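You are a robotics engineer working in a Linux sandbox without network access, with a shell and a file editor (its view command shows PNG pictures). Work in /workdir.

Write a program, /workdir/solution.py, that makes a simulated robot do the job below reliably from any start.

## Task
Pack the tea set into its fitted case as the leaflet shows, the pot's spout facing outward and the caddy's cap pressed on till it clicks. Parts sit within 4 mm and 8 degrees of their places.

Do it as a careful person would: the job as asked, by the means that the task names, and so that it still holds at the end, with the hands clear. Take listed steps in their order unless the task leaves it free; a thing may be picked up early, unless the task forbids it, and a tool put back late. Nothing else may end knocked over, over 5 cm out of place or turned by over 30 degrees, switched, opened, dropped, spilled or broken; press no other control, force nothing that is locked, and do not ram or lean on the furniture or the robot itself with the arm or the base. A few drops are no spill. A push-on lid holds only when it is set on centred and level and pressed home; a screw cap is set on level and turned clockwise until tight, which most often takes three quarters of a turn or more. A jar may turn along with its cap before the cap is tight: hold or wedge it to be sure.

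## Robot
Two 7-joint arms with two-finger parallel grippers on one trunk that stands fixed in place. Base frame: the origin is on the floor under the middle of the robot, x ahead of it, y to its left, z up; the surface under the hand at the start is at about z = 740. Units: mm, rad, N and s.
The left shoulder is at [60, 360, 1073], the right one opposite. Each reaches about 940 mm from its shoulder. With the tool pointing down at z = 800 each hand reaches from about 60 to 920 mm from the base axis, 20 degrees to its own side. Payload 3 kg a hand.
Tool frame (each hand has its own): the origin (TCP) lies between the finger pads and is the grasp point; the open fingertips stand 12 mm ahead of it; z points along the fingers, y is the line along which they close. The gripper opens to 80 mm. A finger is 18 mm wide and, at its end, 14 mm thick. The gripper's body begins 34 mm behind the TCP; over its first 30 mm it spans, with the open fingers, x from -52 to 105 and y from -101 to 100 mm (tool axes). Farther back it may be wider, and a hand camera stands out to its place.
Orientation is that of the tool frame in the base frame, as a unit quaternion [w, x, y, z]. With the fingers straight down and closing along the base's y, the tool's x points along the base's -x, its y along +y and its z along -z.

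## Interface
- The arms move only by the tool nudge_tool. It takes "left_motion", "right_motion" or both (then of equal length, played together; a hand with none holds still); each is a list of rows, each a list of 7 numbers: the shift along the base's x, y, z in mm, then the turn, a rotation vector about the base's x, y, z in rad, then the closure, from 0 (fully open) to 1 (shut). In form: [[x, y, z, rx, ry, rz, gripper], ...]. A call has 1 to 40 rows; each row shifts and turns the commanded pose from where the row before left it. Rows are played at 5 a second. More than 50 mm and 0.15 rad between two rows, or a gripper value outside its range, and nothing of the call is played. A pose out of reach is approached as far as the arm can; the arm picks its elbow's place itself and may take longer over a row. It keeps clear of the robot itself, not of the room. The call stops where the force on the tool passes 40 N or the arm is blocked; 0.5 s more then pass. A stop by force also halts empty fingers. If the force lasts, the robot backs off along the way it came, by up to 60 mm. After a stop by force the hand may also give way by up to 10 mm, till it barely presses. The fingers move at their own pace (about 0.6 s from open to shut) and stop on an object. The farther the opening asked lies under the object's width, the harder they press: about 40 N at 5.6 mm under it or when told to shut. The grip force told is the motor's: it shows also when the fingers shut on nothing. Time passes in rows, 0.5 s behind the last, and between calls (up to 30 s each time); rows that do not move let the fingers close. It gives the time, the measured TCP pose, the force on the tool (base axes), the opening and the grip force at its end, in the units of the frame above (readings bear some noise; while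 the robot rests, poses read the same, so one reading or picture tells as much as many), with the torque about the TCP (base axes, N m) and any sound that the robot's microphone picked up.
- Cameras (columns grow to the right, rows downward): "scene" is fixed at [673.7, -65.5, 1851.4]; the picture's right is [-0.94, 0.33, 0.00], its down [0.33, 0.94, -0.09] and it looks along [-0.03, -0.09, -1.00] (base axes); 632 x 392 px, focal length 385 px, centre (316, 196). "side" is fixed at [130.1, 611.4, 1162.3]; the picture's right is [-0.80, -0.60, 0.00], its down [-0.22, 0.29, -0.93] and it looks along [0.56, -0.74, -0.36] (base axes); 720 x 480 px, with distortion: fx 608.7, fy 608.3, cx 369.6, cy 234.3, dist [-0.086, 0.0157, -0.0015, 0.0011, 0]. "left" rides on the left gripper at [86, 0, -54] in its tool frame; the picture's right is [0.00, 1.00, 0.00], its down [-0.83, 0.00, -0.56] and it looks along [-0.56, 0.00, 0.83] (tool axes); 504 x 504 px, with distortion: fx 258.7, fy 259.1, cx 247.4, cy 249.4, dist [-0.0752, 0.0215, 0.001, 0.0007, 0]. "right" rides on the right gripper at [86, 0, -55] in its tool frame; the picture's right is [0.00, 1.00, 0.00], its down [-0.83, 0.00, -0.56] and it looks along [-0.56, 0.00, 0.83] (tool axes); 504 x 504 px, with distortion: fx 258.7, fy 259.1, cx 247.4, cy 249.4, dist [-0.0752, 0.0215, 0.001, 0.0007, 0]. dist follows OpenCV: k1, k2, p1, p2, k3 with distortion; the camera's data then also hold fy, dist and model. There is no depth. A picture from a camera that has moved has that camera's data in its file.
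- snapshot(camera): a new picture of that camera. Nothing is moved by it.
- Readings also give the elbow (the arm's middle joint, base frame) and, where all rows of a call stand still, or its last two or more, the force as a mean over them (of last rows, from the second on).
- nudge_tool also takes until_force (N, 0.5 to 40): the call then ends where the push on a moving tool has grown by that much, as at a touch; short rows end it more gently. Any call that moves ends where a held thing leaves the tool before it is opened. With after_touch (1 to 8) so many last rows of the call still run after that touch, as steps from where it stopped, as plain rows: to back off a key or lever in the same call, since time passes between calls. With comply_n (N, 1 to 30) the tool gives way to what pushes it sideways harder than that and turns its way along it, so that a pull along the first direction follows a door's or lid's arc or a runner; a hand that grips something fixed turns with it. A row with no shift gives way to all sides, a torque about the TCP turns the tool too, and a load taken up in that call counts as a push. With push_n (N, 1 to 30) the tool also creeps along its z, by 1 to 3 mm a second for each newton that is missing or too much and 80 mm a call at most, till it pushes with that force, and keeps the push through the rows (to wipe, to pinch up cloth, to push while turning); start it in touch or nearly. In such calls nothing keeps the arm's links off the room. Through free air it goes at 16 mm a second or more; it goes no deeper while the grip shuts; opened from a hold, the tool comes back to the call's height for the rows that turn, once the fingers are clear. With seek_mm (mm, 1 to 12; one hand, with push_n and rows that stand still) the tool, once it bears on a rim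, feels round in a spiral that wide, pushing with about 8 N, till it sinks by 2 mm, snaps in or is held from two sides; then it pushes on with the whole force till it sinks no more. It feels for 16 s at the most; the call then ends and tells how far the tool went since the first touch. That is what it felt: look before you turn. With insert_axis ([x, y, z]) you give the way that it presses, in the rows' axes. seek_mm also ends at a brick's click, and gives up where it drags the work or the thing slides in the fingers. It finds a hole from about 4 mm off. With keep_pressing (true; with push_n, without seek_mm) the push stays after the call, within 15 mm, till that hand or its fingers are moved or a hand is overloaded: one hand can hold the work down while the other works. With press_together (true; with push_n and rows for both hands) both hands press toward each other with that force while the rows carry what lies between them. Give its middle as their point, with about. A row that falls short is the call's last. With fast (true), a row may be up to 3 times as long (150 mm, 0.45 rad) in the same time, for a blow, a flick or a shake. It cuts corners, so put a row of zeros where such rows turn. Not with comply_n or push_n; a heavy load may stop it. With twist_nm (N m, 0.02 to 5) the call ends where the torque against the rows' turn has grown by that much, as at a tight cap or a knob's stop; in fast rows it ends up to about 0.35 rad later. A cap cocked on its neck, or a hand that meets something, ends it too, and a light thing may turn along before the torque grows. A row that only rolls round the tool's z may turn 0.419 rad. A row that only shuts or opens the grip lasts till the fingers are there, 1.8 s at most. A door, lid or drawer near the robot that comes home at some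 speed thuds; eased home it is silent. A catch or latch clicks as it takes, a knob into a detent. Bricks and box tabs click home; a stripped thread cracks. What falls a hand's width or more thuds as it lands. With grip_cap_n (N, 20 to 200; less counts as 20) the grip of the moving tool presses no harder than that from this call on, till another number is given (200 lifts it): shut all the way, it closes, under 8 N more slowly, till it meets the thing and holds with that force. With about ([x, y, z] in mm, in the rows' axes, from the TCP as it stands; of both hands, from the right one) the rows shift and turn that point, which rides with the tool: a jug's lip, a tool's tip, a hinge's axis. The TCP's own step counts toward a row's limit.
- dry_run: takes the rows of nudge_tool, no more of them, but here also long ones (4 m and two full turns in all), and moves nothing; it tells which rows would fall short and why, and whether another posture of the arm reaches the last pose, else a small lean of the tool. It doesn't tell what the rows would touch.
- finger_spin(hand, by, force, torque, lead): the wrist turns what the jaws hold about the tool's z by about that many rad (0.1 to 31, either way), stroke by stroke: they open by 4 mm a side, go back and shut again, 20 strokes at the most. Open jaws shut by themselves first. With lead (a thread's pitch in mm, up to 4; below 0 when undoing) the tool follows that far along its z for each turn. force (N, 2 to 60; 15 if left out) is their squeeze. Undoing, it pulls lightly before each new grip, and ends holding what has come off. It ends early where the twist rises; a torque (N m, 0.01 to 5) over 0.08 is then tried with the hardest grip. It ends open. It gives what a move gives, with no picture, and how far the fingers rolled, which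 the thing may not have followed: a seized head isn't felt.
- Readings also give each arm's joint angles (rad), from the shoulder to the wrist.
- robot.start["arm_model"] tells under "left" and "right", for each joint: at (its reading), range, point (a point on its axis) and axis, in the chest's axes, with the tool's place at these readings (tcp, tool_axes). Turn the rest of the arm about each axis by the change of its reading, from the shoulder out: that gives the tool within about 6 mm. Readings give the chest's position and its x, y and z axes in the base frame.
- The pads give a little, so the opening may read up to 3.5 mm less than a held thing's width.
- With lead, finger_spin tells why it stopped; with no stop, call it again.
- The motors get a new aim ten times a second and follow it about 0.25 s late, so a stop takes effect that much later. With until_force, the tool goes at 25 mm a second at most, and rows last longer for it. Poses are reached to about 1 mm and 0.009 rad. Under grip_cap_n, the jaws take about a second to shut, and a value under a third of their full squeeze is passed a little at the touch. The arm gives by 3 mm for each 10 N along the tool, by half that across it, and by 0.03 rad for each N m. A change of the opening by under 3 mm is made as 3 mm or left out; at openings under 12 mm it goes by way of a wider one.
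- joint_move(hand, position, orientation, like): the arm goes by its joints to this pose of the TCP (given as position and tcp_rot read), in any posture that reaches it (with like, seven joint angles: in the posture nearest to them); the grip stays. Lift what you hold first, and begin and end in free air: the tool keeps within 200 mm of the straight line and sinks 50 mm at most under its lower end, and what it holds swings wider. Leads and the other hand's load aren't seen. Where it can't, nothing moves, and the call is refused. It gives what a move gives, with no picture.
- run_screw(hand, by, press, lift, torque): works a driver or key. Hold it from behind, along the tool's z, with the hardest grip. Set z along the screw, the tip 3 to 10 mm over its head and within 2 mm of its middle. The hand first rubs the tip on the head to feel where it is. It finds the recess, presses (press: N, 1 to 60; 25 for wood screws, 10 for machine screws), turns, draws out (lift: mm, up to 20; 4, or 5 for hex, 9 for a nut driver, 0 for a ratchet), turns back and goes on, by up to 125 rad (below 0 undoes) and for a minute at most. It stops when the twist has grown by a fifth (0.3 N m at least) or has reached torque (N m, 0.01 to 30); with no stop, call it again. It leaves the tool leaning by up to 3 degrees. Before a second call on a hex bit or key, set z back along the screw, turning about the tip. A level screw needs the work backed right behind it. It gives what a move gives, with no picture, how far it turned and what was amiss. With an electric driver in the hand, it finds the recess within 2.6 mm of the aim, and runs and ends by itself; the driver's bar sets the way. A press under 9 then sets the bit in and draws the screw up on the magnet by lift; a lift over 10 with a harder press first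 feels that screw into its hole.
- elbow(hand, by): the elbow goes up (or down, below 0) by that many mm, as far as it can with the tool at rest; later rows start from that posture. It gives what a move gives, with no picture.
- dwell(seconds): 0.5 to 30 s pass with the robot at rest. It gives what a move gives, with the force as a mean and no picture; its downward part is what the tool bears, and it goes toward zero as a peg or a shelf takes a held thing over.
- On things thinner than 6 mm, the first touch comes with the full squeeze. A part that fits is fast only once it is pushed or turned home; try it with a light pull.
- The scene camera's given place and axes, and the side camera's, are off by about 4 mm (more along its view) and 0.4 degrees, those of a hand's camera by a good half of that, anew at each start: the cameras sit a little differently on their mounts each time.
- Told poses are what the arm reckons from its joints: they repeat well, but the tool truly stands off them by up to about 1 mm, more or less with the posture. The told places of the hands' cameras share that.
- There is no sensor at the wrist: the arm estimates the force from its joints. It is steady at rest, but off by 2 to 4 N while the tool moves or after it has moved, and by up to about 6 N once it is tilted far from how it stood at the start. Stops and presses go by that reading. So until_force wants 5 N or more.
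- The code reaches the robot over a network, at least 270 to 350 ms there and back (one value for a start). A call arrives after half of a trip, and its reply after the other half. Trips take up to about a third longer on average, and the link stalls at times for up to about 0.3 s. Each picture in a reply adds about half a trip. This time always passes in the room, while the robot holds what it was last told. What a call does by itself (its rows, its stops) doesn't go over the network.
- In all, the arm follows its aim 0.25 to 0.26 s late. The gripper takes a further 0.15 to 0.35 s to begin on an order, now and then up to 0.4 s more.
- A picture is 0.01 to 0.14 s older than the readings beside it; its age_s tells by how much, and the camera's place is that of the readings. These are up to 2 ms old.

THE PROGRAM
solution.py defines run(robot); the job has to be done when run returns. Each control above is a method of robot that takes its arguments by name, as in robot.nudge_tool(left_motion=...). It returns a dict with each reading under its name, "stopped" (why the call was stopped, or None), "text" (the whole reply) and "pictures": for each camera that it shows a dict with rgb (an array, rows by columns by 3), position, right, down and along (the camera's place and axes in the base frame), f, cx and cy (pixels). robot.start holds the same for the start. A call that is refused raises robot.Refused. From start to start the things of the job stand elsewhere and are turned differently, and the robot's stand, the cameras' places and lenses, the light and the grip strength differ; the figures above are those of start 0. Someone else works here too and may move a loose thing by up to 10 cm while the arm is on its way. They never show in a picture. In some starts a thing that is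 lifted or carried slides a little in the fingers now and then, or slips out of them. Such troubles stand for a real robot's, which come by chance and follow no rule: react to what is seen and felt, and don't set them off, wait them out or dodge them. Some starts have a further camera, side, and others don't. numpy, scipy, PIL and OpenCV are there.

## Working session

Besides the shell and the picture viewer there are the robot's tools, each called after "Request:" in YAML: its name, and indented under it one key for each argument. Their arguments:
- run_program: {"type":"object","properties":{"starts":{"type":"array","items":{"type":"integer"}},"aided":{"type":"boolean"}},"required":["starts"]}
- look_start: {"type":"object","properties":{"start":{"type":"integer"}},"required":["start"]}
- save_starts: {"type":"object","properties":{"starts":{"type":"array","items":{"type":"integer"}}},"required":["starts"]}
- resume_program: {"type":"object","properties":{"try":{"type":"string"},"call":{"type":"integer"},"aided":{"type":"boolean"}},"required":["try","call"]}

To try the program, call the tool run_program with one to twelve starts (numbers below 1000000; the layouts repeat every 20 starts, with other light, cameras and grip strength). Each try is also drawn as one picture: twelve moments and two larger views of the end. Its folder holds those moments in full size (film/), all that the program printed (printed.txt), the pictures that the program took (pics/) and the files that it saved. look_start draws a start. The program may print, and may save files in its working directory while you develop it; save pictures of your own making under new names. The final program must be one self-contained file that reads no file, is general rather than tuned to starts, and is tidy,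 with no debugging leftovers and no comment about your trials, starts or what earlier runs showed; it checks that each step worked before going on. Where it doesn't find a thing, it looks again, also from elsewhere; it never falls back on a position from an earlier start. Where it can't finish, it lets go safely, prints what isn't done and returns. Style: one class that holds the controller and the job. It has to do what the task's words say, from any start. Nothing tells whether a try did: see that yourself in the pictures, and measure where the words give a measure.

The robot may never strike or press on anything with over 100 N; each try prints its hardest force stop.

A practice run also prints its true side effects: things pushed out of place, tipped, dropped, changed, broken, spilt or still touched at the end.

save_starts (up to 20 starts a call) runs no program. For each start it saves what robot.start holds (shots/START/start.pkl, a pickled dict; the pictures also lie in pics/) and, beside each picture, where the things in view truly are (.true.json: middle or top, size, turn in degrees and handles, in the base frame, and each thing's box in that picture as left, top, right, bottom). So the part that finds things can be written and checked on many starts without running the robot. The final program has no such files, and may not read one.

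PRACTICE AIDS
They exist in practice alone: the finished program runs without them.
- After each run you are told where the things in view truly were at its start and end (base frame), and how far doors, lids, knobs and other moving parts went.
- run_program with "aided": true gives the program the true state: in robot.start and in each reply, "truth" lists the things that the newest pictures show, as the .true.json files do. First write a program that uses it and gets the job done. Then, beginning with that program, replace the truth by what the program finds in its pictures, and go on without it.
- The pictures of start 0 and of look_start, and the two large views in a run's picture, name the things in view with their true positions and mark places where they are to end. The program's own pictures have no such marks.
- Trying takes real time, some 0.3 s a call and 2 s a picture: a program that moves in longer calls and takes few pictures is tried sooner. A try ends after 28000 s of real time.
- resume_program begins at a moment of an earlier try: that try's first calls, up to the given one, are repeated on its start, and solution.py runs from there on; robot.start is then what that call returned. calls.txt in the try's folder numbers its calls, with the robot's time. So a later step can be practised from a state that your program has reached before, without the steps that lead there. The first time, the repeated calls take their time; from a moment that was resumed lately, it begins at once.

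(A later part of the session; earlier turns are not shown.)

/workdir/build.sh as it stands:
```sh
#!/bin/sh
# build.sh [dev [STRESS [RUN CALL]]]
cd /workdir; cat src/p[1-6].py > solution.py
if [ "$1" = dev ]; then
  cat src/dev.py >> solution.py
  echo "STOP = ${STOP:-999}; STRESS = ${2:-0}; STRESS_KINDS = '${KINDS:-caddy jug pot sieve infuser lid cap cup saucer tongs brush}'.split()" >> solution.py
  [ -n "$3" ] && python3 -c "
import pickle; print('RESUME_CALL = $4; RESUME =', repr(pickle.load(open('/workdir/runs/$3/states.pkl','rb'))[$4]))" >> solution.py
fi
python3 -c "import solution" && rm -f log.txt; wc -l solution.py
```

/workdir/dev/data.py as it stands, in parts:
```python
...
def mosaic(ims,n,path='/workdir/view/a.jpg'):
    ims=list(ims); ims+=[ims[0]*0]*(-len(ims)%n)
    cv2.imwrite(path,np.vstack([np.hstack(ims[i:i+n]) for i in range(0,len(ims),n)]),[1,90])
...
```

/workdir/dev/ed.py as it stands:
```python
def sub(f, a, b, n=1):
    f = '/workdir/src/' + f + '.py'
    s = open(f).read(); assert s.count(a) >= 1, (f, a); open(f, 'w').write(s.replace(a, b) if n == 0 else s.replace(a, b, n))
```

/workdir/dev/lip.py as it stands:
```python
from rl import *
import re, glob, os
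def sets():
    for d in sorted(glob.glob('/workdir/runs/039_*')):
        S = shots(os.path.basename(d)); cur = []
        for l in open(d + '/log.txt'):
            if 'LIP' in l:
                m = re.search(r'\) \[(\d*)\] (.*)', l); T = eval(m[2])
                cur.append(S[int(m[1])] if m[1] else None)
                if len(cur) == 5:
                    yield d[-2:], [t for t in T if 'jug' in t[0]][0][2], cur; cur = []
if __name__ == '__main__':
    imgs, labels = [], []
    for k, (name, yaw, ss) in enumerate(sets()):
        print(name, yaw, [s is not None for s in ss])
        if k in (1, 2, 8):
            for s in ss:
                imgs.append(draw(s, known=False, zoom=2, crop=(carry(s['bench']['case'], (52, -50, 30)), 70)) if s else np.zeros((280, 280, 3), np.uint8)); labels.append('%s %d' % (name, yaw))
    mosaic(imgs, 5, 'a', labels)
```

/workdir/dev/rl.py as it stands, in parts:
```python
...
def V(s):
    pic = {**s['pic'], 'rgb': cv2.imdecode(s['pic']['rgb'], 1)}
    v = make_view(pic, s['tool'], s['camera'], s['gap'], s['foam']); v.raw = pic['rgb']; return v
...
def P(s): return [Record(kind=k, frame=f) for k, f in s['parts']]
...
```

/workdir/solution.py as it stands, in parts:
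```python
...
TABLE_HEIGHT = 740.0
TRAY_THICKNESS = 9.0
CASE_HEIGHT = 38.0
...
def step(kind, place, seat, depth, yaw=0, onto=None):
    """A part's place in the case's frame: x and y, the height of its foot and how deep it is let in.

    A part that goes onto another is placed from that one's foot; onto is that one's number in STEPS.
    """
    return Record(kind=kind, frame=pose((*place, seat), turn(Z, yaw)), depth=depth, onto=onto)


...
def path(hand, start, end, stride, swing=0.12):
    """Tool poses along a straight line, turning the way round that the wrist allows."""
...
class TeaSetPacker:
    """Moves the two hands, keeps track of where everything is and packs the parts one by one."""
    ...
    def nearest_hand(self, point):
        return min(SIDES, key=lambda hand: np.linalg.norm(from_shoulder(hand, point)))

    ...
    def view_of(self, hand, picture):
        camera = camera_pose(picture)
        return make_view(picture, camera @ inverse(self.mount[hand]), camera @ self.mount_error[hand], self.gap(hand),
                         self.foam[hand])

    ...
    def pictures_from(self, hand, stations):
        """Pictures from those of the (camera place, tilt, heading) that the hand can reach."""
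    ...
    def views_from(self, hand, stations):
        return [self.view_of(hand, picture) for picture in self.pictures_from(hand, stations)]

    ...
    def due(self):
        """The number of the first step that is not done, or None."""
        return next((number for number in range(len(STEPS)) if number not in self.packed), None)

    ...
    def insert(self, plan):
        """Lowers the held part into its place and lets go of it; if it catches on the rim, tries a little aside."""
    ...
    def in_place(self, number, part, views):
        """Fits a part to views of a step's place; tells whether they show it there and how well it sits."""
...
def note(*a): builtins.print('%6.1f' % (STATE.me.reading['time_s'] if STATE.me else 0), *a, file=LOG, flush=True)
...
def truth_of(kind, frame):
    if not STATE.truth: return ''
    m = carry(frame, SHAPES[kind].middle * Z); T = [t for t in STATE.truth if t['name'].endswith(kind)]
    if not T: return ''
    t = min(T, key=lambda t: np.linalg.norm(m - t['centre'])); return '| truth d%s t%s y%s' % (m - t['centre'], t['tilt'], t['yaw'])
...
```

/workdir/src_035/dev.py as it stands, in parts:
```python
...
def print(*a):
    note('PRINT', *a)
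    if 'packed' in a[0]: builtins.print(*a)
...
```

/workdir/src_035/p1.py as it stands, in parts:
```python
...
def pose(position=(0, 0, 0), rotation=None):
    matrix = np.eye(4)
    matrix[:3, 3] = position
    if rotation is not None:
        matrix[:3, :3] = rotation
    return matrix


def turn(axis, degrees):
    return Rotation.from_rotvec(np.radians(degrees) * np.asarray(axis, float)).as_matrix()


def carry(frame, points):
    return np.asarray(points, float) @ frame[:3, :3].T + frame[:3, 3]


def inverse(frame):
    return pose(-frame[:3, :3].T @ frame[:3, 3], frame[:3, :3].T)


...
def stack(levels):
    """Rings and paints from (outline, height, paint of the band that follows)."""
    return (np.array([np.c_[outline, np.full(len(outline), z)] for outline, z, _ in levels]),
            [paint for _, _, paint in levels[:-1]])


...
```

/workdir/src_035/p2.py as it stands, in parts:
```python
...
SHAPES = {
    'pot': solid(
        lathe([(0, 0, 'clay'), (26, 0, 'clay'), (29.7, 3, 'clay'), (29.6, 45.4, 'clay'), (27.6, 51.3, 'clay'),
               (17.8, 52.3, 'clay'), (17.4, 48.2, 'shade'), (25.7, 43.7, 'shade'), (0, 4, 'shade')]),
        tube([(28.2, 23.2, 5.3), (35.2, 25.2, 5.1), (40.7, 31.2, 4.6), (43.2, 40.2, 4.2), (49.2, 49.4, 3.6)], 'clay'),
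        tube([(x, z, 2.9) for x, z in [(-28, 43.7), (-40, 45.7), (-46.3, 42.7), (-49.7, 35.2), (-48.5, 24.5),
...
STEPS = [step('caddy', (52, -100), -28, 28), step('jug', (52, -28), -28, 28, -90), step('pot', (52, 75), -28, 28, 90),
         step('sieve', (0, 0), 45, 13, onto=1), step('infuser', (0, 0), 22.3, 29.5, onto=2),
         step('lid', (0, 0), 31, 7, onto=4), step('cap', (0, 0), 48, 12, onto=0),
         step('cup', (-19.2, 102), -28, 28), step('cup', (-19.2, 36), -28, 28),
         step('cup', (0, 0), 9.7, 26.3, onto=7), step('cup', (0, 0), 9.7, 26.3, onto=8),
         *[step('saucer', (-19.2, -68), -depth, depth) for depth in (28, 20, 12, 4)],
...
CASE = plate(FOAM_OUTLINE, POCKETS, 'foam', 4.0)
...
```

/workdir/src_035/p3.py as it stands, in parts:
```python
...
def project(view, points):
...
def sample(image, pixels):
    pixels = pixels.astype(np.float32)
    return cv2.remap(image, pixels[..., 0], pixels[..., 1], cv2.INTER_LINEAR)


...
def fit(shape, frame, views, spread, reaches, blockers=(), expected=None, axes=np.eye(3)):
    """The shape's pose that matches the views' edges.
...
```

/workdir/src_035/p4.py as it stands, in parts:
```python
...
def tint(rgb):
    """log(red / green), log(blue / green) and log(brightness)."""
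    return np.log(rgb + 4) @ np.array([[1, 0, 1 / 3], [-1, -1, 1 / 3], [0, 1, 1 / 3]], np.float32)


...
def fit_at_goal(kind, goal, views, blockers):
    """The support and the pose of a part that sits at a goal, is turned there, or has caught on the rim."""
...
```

View /workdir/view/a.jpg

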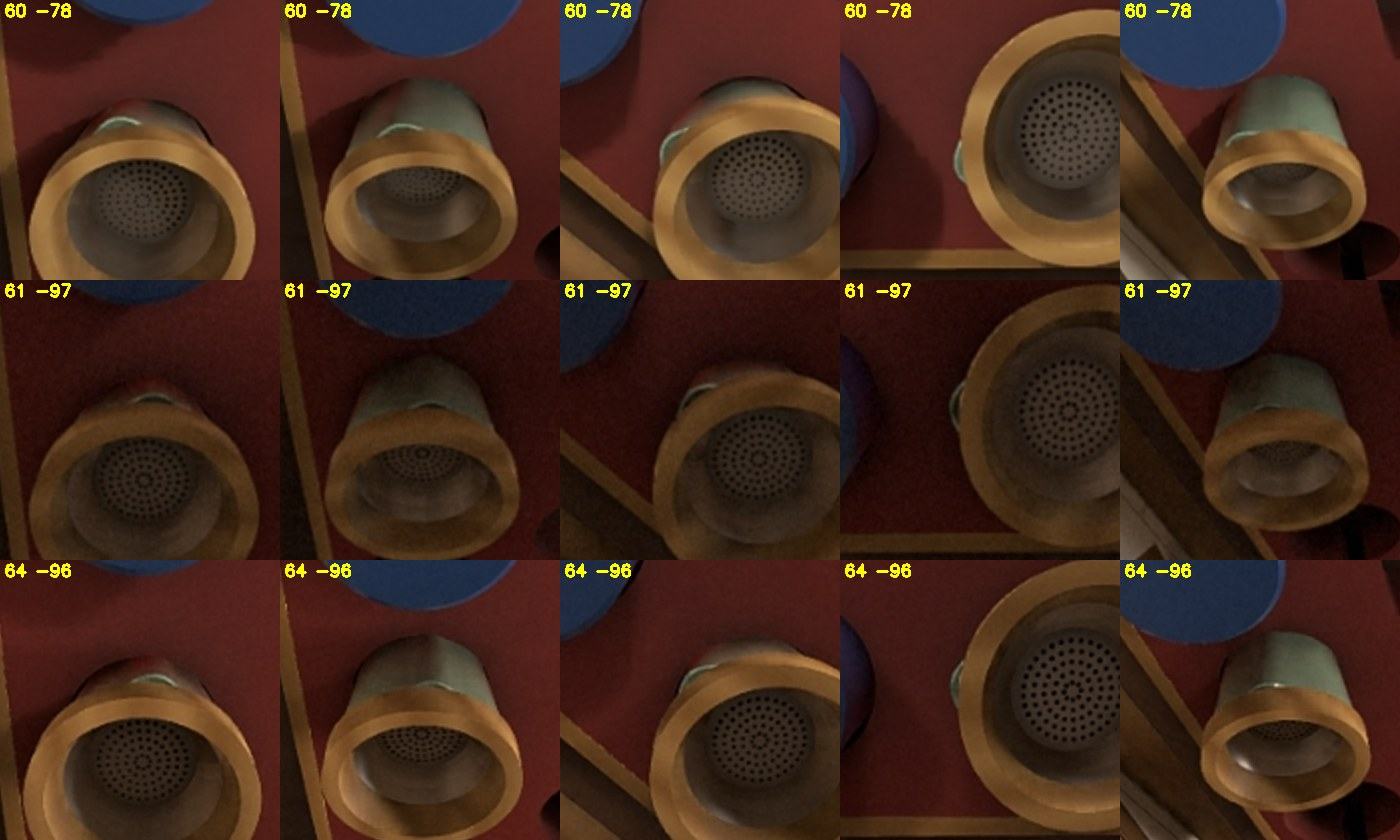

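```bash
cd /workdir/dev; cat > lip2.py <<'EOF'
from lip import *
def anchor(v, case, blockers):
    seen = fit(CASE, case, [v], (3, 3, 2, 0.3, 0.3, 0.5), (5, 4, 2, 1.5), blockers)
    v.camera = case @ inverse(seen) @ v.camera
def lip_turn(view, jug, radii):
    angles = np.arange(-40, 40.5, 1.0)
    spots = np.array([[turn(Z, a) @ (r, 0, 58) for a in angles] for r in radii])
    rgb = sample(view.rgb, project(view, carry(jug, spots.reshape(-1, 3))).reshape(len(radii), -1, 2))
    green = ((rgb[..., 1] - rgb[..., 0]) / (rgb[..., 1] + rgb[..., 0]))
    return angles, green
rows = []
for name, yaw, ss in sets():
    out = []
    for k in (0, 3):
        s = ss[k]; v = V(s); case = s['bench']['case']; parts = P(s)
        bl = [(SHAPES[p.kind], p.frame) for p in parts]
        anchor(v, case, bl)
        sieve = [p for p in parts if p.kind == 'sieve'][0]
        others = [(SHAPES[p.kind], p.frame) for p in parts if p.kind not in ('sieve', 'jug')] + [(CASE, case)]
        sf = fit(SHAPES['sieve'], sieve.frame, [v], (2, 2, 1, 1, 1, 0.1), (5, 4, 3, 2, 1.5, 1.5), others)
        goal = case @ STEPS[1].frame
        seen, fr = fit_at_goal('jug', goal, [v], others + [(SHAPES['sieve'], sf)])
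        out.append(np.degrees(np.arctan2(fr[1, 0], fr[0, 0])) - yaw)
        for centre in (goal, pose(np.r_[sf[:2, 3], goal[2, 3]], goal[:3, :3])):
            a, g = lip_turn(v, centre, np.arange(27.5, 30.6, 0.5))
            w = np.maximum(g + 0.12, 0).sum(0) if k == 0 else np.clip((g + 0.22) / 0.1, 0, 1).sum(0)
            out.append(np.degrees(np.arctan2(goal[1, 0], goal[0, 0])) + w @ a / w.sum() - yaw)
    rows.append(out); print(name, yaw, np.array(out), 'green %.2f %.2f %.2f' % (g.max(), np.median(g[-1]), np.median(g[0, :10])), 'sum %.0f' % w.sum(), 'foam', v.foam.round(2).tolist())
print(np.mean(rows, 0), np.std(rows, 0))
EOF
python3 lip2.py; grep -n "def tints_of" -A22 ../src/p4.py; grep -n "PAINTS" -A8 ../src/p*.py | head -40
```

```text
60 -86.0 [-1.9 -0.1 -0.7 -2.7  7.2  6.6] green 0.04 -0.39 -0.33 sum 77 foam [0.8899999856948853, -0.1599999964237213, 4.119999885559082]
60 -78.0 [-33.2  -9.7  -6.7  -9.2   2.6   3.8] green 0.03 -0.39 -0.34 sum 82 foam [0.8899999856948853, -0.1599999964237213, 4.119999885559082]
61 -97.0 [4.7 1.1 2.4 6.2 0.8 2.4] green -0.04 -0.57 -0.47 sum 63 foam [1.0099999904632568, -0.25, 3.4800000190734863]
61 -81.0 [-6.5 -1.7  1.3 -7.8 -1.7  1.9] green -0.05 -0.56 -0.45 sum 45 foam [1.0099999904632568, -0.25, 3.4800000190734863]
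62 -99.0 [-13.1  -2.3  -3.2   5.2   3.1   2.2] green 0.07 -0.41 -0.35 sum 113 foam [0.9399999976158142, -0.20000000298023224, 3.569999933242798]
62 -91.0 [ 1.9 -2.6 -1.7  0.7  5.7  6.2] green 0.05 -0.44 -0.36 sum 78 foam [0.9399999976158142, -0.20000000298023224, 3.569999933242798]
63 -104.0 [-6.1 -0.9 -2.7 -4.2 10.5  1.9] green -0.06 -0.42 -0.37 sum 19 foam [0.9700000286102295, -0.23999999463558197, 3.9200000762939453]
63 -91.0 [ 0.9 -1.2 -1.7  0.4  4.   0.8] green -0.03 -0.42 -0.36 sum 50 foam [0.9700000286102295, -0.23999999463558197, 3.9200000762939453]
64 -96.0 [-14.4  -3.3  -2.    4.    0.4   3.1] green 0.00 -0.45 -0.41 sum 46 foam [0.9700000286102295, -0.20999999344348907, 3.8399999141693115]
64 -94.0 [-19.7  -2.7  -1.1   2.7  -1.    1.8] green 0.04 -0.44 -0.41 sum 98 foam [0.9700000286102295, -0.20999999344348907, 3.8399999141693115]
71 -100.0 [-9.5 -1.6  0.7 -7.6  4.4 11.7] green 0.01 -0.39 -0.33 sum 60 foam [0.8899999856948853, -0.1599999964237213, 4.059999942779541]
71 -90.0 [-0.4 -0.3 -0.1  0.   7.6  6.5] green 0.03 -0.38 -0.32 sum 59 foam [0.8899999856948853, -0.1599999964237213, 4.059999942779541]
[-8.1 -2.1 -1.3 -1.   3.6  4.1] [10.3  2.6  2.3  5.   3.5  3. ]
35:def tints_of(view, shape, frame, blockers, count):
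36-    """The tints that the view shows at surface samples of the shape, and the paints of these."""
37-    numbers = facing_skin(shape, carry(inverse(frame), view.camera[:3, 3]), count)
38-    numbers = numbers[in_sight(view, carry(frame, shape.skin[numbers]), blockers)]
39-    return tint(look_up(view.rgb, project(view, carry(frame, shape.skin[numbers])))) - view.foam, shape.paints[numbers]
40-
41-
42-def support(shape, frame, views, blockers=(), odds=1.0):
43-    """How well the views bear out a shape at a pose: shares of matching edges and colour, mm of edge seen."""
44-    seen, matched, colours = 1e-6, 0.0, []
45-    for view in views:
46-        numbers, weights = edges_in_sight(view, shape, frame, blockers)
47-        if len(numbers):
48-            offsets, strengths, slopes = match_edges(view, carry(frame, shape.points[numbers]),
49-                                                     shape.tangents[numbers] @ frame[:3, :3].T, 1.5)
50-            slack = 0.6 + 0.4 * np.linalg.norm(slopes, axis=1)
51-            matched += weights @ (sureness(strengths) * np.exp(-0.5 * (offsets / slack) ** 2))
52-            seen += weights.sum()
53-            tints, paints = tints_of(view, shape, frame, blockers, 60)
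54-            colours += [likeness(tints[paints == paint], paint) for paint in set(paints)]
55-    colour = np.concatenate(colours).mean() if colours else 0.0
56-    return Record(edges=matched / seen, colour=colour, seen=seen,
57-                  score=odds * matched / (seen + 15) * min(1, 0.15 + 1.15 * colour))
../src/p4.py:4:PAINTS = {'foam': [(0, 0, 0), (0.14, 0.14, 0.6)], 'paper': [(-0.82, 0.02, 1.2), (0.1, 0.12, 0.4)],
../src/p4.py-5-          'clay': [(-0.4, -0.12, 0.1), (0.07, 0.08, 0.55)], 'green': [(-1.02, -0.05, 0.3), (0.09, 0.1, 0.8)],
../src/p4.py-6-          'glaze': [(-0.84, 0.01, 0.7), (0.08, 0.08, 0.6)], 'blue': [(-1.2, 0.65, -0.3), (0.3, 0.25, 0.7)],
../src/p4.py-7-          'brass': [(-0.55, -0.65, 0.2), (0.12, 0.3, 0.8)], 'steel': [(-0.74, 0, 0.3), (0.1, 0.16, 0.7)],
../src/p4.py-8-          'bamboo': [(-0.59, -0.38, 0.65), (0.08, 0.11, 0.45)], 'cane': [(-0.52, -0.42, 0.7), (0.08, 0.12, 0.4)],
../src/p4.py-9-          'cleft': [(-0.33, -0.9, -0.3), (0.17, 0.25, 0.7)],
../src/p4.py-10-          'bristle': [(-0.66, -0.07, 0), (0.09, 0.12, 0.5)], 'shade': [(-0.7, -0.1, -0.3), (0.5, 0.5, 1.0)]}
../src/p4.py-11-USUAL_FOAM = np.array([0.9, -0.2, 3.85])
../src/p4.py-12-EDGE_DIRECTIONS = 8
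--
../src/p4.py:24:    mean, spread = np.array(PAINTS[paint], np.float32)
../src/p4.py-25-    return 1 / (1 + (np.sum(((tints - mean) / spread) ** 2, -1) / 4) ** 2)
../src/p4.py-26-
../src/p4.py-27-
../src/p4.py-28-def facing_skin(shape, eye, count):
../src/p4.py-29-    """Numbers of up to count surface samples that face the eye (in the shape's frame)."""
../src/p4.py-30-    numbers = np.flatnonzero(np.sum(unit(eye - shape.skin) * shape.normals, 1) > 0.35)
../src/p4.py-31-    numbers = numbers[np.linspace(0, len(numbers) - 1, min(count, len(numbers))).astype(int)]
../src/p4.py-32-    return numbers[~hidden(shape, eye, shape.skin[numbers])]
--
../src/p4.py:133:            [list(PAINTS).index(paint) for paint in shape.paints[skin]])
../src/p4.py-134-
../src/p4.py-135-
../src/p4.py-136-def evidence(view, plain):
../src/p4.py-137-    """Maps (0 to 255) of how well each pixel bears out an edge of each direction, and then each paint."""
../src/p4.py-138-    normals = ring(1, 2 * EDGE_DIRECTIONS)[:EDGE_DIRECTIONS].astype(np.float32)
../src/p4.py-139-    ceiling = np.where(cv2.erode(plain, np.ones((3, 3))), 1, 0.3).astype(np.float32)
../src/p4.py-140-    edges = [cv2.dilate(sureness(contrast(view.tensor, normal) / 1.5), np.ones((3, 3))) for normal in normals]
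../src/p4.py-141-    edges = [np.minimum(cv2.GaussianBlur(edge, (0, 0), 1.2), ceiling) for edge in edges]
--
../src/p4.py:143:    return (255 * np.where(view.free, edges + [likeness(tints, paint) for paint in PAINTS], 0.3)).astype(np.uint8)
../src/p4.py-144-
../src/p4.py-145-
../src/p4.py-146-def match_templates(view, maps, kind, frames, steps):
../src/p4.py-147-    """Scores of a kind of part in one view, for each of the frames shifted by each of the steps."""
../src/p4.py-148-    eyes = np.einsum('ni,nij->nj', view.camera[:3, 3] - frames[:, :3, 3], frames[:, :3, :3]) - SHAPES[kind].middle
../src/p4.py-149-    points, tangents, paints = map(np.array, zip(*[template(kind, tuple(direction))
../src/p4.py-150-                                                   for direction in np.rint(5 * unit(eyes)).astype(int).tolist()]))
../src/p4.py-151-    points, tangents = (vectors @ frames[:, :3, :3].transpose(0, 2, 1) for vectors in (points, tangents))
--
```

```bash
cd /workdir/dev; cat > lip3.py <<'EOF'
from lip import *
def anchor(v, case, blockers):
    seen = fit(CASE, case, [v], (3, 3, 2, 0.3, 0.3, 0.5), (5, 4, 2, 1.5), blockers)
    v.camera = case @ inverse(seen) @ v.camera
DATA = []
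for name, yaw, ss in sets():
    for k in (0, 3):
        s = ss[k]; v = V(s); case = s['bench']['case']; parts = P(s)
        anchor(v, case, [(SHAPES[p.kind], p.frame) for p in parts])
        sieve = [p for p in parts if p.kind == 'sieve'][0]
        others = [(SHAPES[p.kind], p.frame) for p in parts if p.kind not in ('sieve', 'jug')] + [(CASE, case)]
        sf = fit(SHAPES['sieve'], sieve.frame, [v], (2, 2, 1, 1, 1, 0.1), (5, 4, 3, 2, 1.5, 1.5), others)
        DATA.append(Record(name=name, yaw=yaw, k=k, v=v, goal=case @ STEPS[1].frame, sieve=sf))
if __name__ == '__main__':
    imgs, labels = [], []
    for d in DATA:
        centre = pose(np.r_[d.sieve[:2, 3], d.goal[2, 3]], d.goal[:3, :3])
        angles, radii = np.arange(-50, 50, 0.3), np.arange(34, 24, -0.12)
        spots = np.array([[(r * np.cos(np.radians(a)), r * np.sin(np.radians(a)), 58) for a in angles] for r in radii])
        rgb = sample(d.v.rgb, project(d.v, carry(centre, spots.reshape(-1, 3))).reshape(len(radii), -1, 2))
        img = np.clip(rgb[..., ::-1] * 200 / np.percentile(rgb, 99), 0, 255).astype(np.uint8).copy()
        x = int((d.yaw - np.degrees(np.arctan2(d.goal[1, 0], d.goal[0, 0])) + 50) / 0.3); img[:12, x] = (0, 255, 255); img[-1] = 0
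        imgs.append(img); labels.append('%s %d' % (d.name, d.k))
    mosaic(imgs, 4, 'a', labels)
EOF
python3 lip3.py
```

```text
(no output)
```

View /workdir/view/a.jpg

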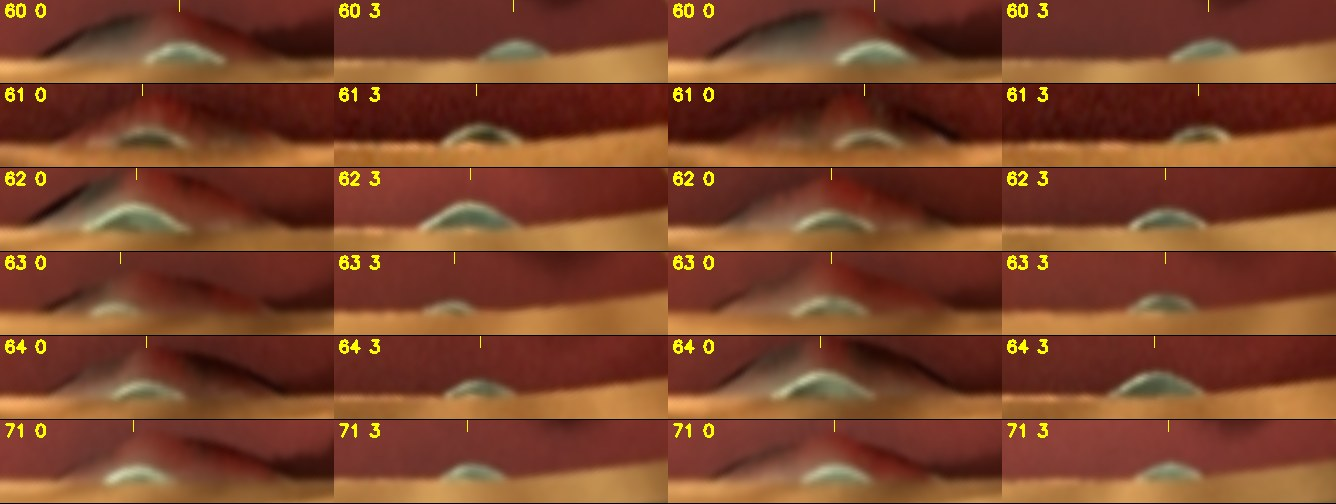

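```bash
cd /workdir/dev; grep -n "^def tint(" -A6 ../src/p4.py; cat > lip4.py <<'EOF'
from lip3 import *
def lip(view, centre, thr):
    angles, radii = np.radians(np.arange(-45, 46)), np.arange(27, 31.1, 0.5)[:, None]
    spots = np.stack(np.broadcast_arrays(radii * np.cos(angles), radii * np.sin(angles), 58), -1)
    t = tint(sample(view.rgb, project(view, carry(centre, spots)))) - view.foam
    w = np.maximum(t @ (-1, 1.55, 0) - thr, 0).sum(0)
    return np.degrees(w @ angles / max(w.sum(), 1e-9)), w.sum()
for k in (0, 3):
    for thr in (0.3, 0.45, 0.6):
        for own in (0, 1):
            E = []
            for d in DATA:
                if d.k == k:
                    centre = pose(np.r_[d.sieve[:2, 3], d.goal[2, 3]], d.goal[:3, :3]) if own else d.goal
                    a, w = lip(d.v, centre, thr); E.append((np.degrees(np.arctan2(d.goal[1, 0], d.goal[0, 0])) + a - d.yaw, w))
            E = np.array(E); print(k, thr, own, E[:, 0], 'sd %.1f' % E[:, 0].std(), 'w %.1f..%.1f' % (E[:, 1].min(), E[:, 1].max()))
EOF
python3 lip4.py
```

```text
18:def tint(rgb):
19-    """log(red / green), log(blue / green) and log(brightness)."""
20-    return np.log(rgb + 4) @ np.array([[1, 0, 1 / 3], [-1, -1, 1 / 3], [0, 1, 1 / 3]], np.float32)
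21-
22-
23-def likeness(tints, paint):
24-    mean, spread = np.array(PAINTS[paint], np.float32)
0 0.3 0 [-10.6 -16.7  -1.7  -5.6  -6.8 -10.9  -2.1  -7.3  -8.1  -9.9  -2.4  -3.6] sd 4.3 w 27.8..87.9
0 0.3 1 [-10.7 -15.1  -0.6  -2.2  -7.6 -10.3  -4.2  -8.1  -6.9  -6.1  -0.4  -3.6] sd 4.2 w 27.1..115.3
0 0.45 0 [ -7.7 -14.   -0.7  -2.2  -6.2  -9.1  -1.1  -4.1  -6.1  -8.6  -2.2  -0.9] sd 3.9 w 10.6..48.8
0 0.45 1 [ -7.7 -12.2   0.5   0.7  -7.   -8.5  -3.   -4.6  -4.9  -4.9  -0.   -0.6] sd 3.9 w 10.5..71.8
0 0.6 0 [ 0.5 -5.8  0.4 -1.7 -4.6 -5.8 -1.3 -2.6 -4.  -4.7 -2.6 -0.9] sd 2.1 w 3.6..22.8
0 0.6 1 [-0.1 -5.2  1.9  0.8 -5.6 -4.9 -3.4 -3.1 -2.9 -2.4 -0.6 -0.7] sd 2.3 w 3.7..34.3
3 0.3 0 [ 0.6 -0.6 -0.9 -2.7  1.6 -0.8  0.8 -0.4 -1.9 -1.  -0.4  0. ] sd 1.1 w 12.6..42.8
3 0.3 1 [-0.1 -1.3  0.4 -0.  -0.7 -0.2 -1.4 -1.4 -1.  -0.   1.4  0. ] sd 0.8 w 12.8..68.4
3 0.45 0 [ 0.5 -0.9 -0.9 -2.4  1.6 -0.9  0.9 -0.5 -2.2 -1.2 -0.5  0.2] sd 1.1 w 6.0..29.1
3 0.45 1 [-0.  -1.4  0.2 -0.2 -0.6 -0.3 -1.3 -1.5 -1.3 -0.1  1.4  0.2] sd 0.8 w 6.3..45.0
3 0.6 0 [ 0.5 -1.  -1.2 -2.7  1.6 -1.1  1.4 -0.7 -2.3 -1.4 -0.6  0.1] sd 1.3 w 2.1..17.9
3 0.6 1 [-0.1 -1.3 -0.4 -0.7 -0.6 -0.6 -0.8 -1.8 -1.4 -0.3  1.3  0.1] sd 0.8 w 2.0..25.3
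```

```bash
cd /workdir; grep -n "^def pose" -A6 src/p1.py; grep -n "^def carry" -A3 src/p1.py; python3 - <<'EOF'
import sys; sys.path.insert(0, 'dev')
from ed import sub
sub('p2', '''CASE_TOP = TABLE_HEIGHT + TRAY_THICKNESS + CASE_HEIGHT
''', '''CASE_TOP = TABLE_HEIGHT + TRAY_THICKNESS + CASE_HEIGHT
JUG_LIP = np.array([29.0, 0.0, 58.0])
''')
sub('p2', '''step('brush', (-76.2, -70), -12, 12, -90)]
''', '''step('brush', (-76.2, -70), -12, 12, -90)]
JUG_STEP, SIEVE_STEP = 1, 3
''')
sub('p4', '''def overlaps(part, others):''', '''def lip_turn(view, jug):
    """By how many degrees a jug is turned from a pose, going by the green that shows from above round its sieve."""
    angles, radii = np.radians(np.arange(-45, 46)), JUG_LIP[0] + np.linspace(-2, 2, 9)[:, None]
    spots = np.stack(np.broadcast_arrays(radii * np.cos(angles), radii * np.sin(angles), JUG_LIP[2]), -1)
    tints = tint(sample(view.rgb, project(view, carry(jug, spots)))) - view.foam
    green = np.maximum(tints @ GREEN_NOT_BAMBOO - 0.4, 0).sum(0)
    return np.degrees(green @ angles / (green.sum() + 0.2))


def overlaps(part, others):''')
sub('p4', '''USUAL_FOAM =''', '''GREEN_NOT_BAMBOO = np.array([-1, 1.55, 0])
USUAL_FOAM =''')
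sub('p6', '''ATTEMPTS = 14
''', '''MOST_TURN = 5.5
ATTEMPTS = 14
''')
sub('p6', '''        centred = np.linalg.norm(error[:2]) < 3.2 and np.degrees(np.linalg.norm(error[3:])) < 7
''', '''        angles = np.degrees(error[3:])
        centred = np.linalg.norm(error[:2]) < 3.2 and np.linalg.norm(angles) < 7 and abs(angles[2]) < MOST_TURN
''')
sub('p6', '''        self.inspection_due, self.handled = self.handled and bool(self.lost), False
''', '''        if SIEVE_STEP in self.packed:
            self.check_jug()
        self.inspection_due, self.handled = self.handled and bool(self.lost), False

    def check_jug(self):
        """Looks down at the lip that shows from under the sieve; if the jug has turned, both are due again."""
        lip = carry(self.goal(JUG_STEP), JUG_LIP)
        hand, stations = self.nearest_hand(lip), [(lip + (-20, 0, 115), 22, heading) for heading in (0, 30, -30)]
        views = self.views_from(hand, stations, 1)
        if views and self.anchor(views):
            jug = self.goal(JUG_STEP)
            jug[:2, 3] = self.in_place(SIEVE_STEP, self.packed[SIEVE_STEP], views).frame[:2, 3]
            turned = lip_turn(views[0], jug)
            if abs(turned) > MOST_TURN:
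                print('The jug has turned under the sieve.')
                self.packed[JUG_STEP].frame = jug @ pose(rotation=turn(Z, turned))
                self.loose += [self.packed.pop(JUG_STEP), self.packed.pop(SIEVE_STEP)]
''')
sub('p6', '''    def views_from(self, hand, stations):
        return [self.view_of(hand, picture) for picture in self.pictures_from(hand, stations)]
''', '''    def views_from(self, hand, stations, most=None):
        return [self.view_of(hand, picture) for picture in islice(self.pictures_from(hand, stations), most)]
''')
sub('p6', '''        return [self.view_of(hand, picture) for picture in islice(self.pictures_from(hand, stations), 2)]
''', '''        return self.views_from(hand, stations, 2)
''')
sub('dev', '''STATES = {}
''', '''_lip = lip_turn
def lip_turn(view, jug):
    a = _lip(view, jug); note('  LIP #%d %.1f yaw %.1f' % (view.n, a, a + np.degrees(np.arctan2(jug[1, 0], jug[0, 0]))), truth_of('jug', jug)); return a
STATES = {}
''')
EOF
./build.sh; awk 'length>120' solution.py
```

```text
20:def pose(position=(0, 0, 0), rotation=None):
21-    matrix = np.eye(4)
22-    matrix[:3, 3] = position
23-    if rotation is not None:
24-        matrix[:3, :3] = rotation
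25-    return matrix
26-
32:def carry(frame, points):
33-    return np.asarray(points, float) @ frame[:3, :3].T + frame[:3, 3]
34-
35-
1900 solution.py
```

```bash
cd /workdir; ./build.sh dev 0.12; cat >> solution.py <<'EOF'

_inspect, _advance2 = TeaSetPacker.inspect, TeaSetPacker.advance
def advance2(s):
    if not hasattr(STATE, 'skew'):
        STATE.skew = STATE.rng.choice([0, 0, 7, -7]); note('SKEW', STATE.skew)
        STEPS[1].frame = pose((52, -28, -28), turn(Z, -90 + STATE.skew))
    if s.due() is None: STEPS[1].frame = pose((52, -28, -28), turn(Z, -90))
    return _advance2(s)
TeaSetPacker.advance = advance2
EOF
python3 -c "import solution"; rm -f log.txt; cat dev/sum.sh
```

```text
2001 solution.py
#!/bin/bash
# summary of troubles in runs with prefix $1
for d in /workdir/runs/$1_start*; do
  echo "== $(basename $d) $(grep -c PACKED $d/log.txt) packed, $(grep -c RELAY $d/log.txt) relay plans, $(grep PACKED $d/log.txt | tail -1 | grep -o 'cpu.*')"
  grep -E "PRINT|Traceback|Error|missing \['" $d/log.txt | grep -v "is packed" | cut -c1-${2:-130} | sed 's/PRINT Setback: //'
done
```

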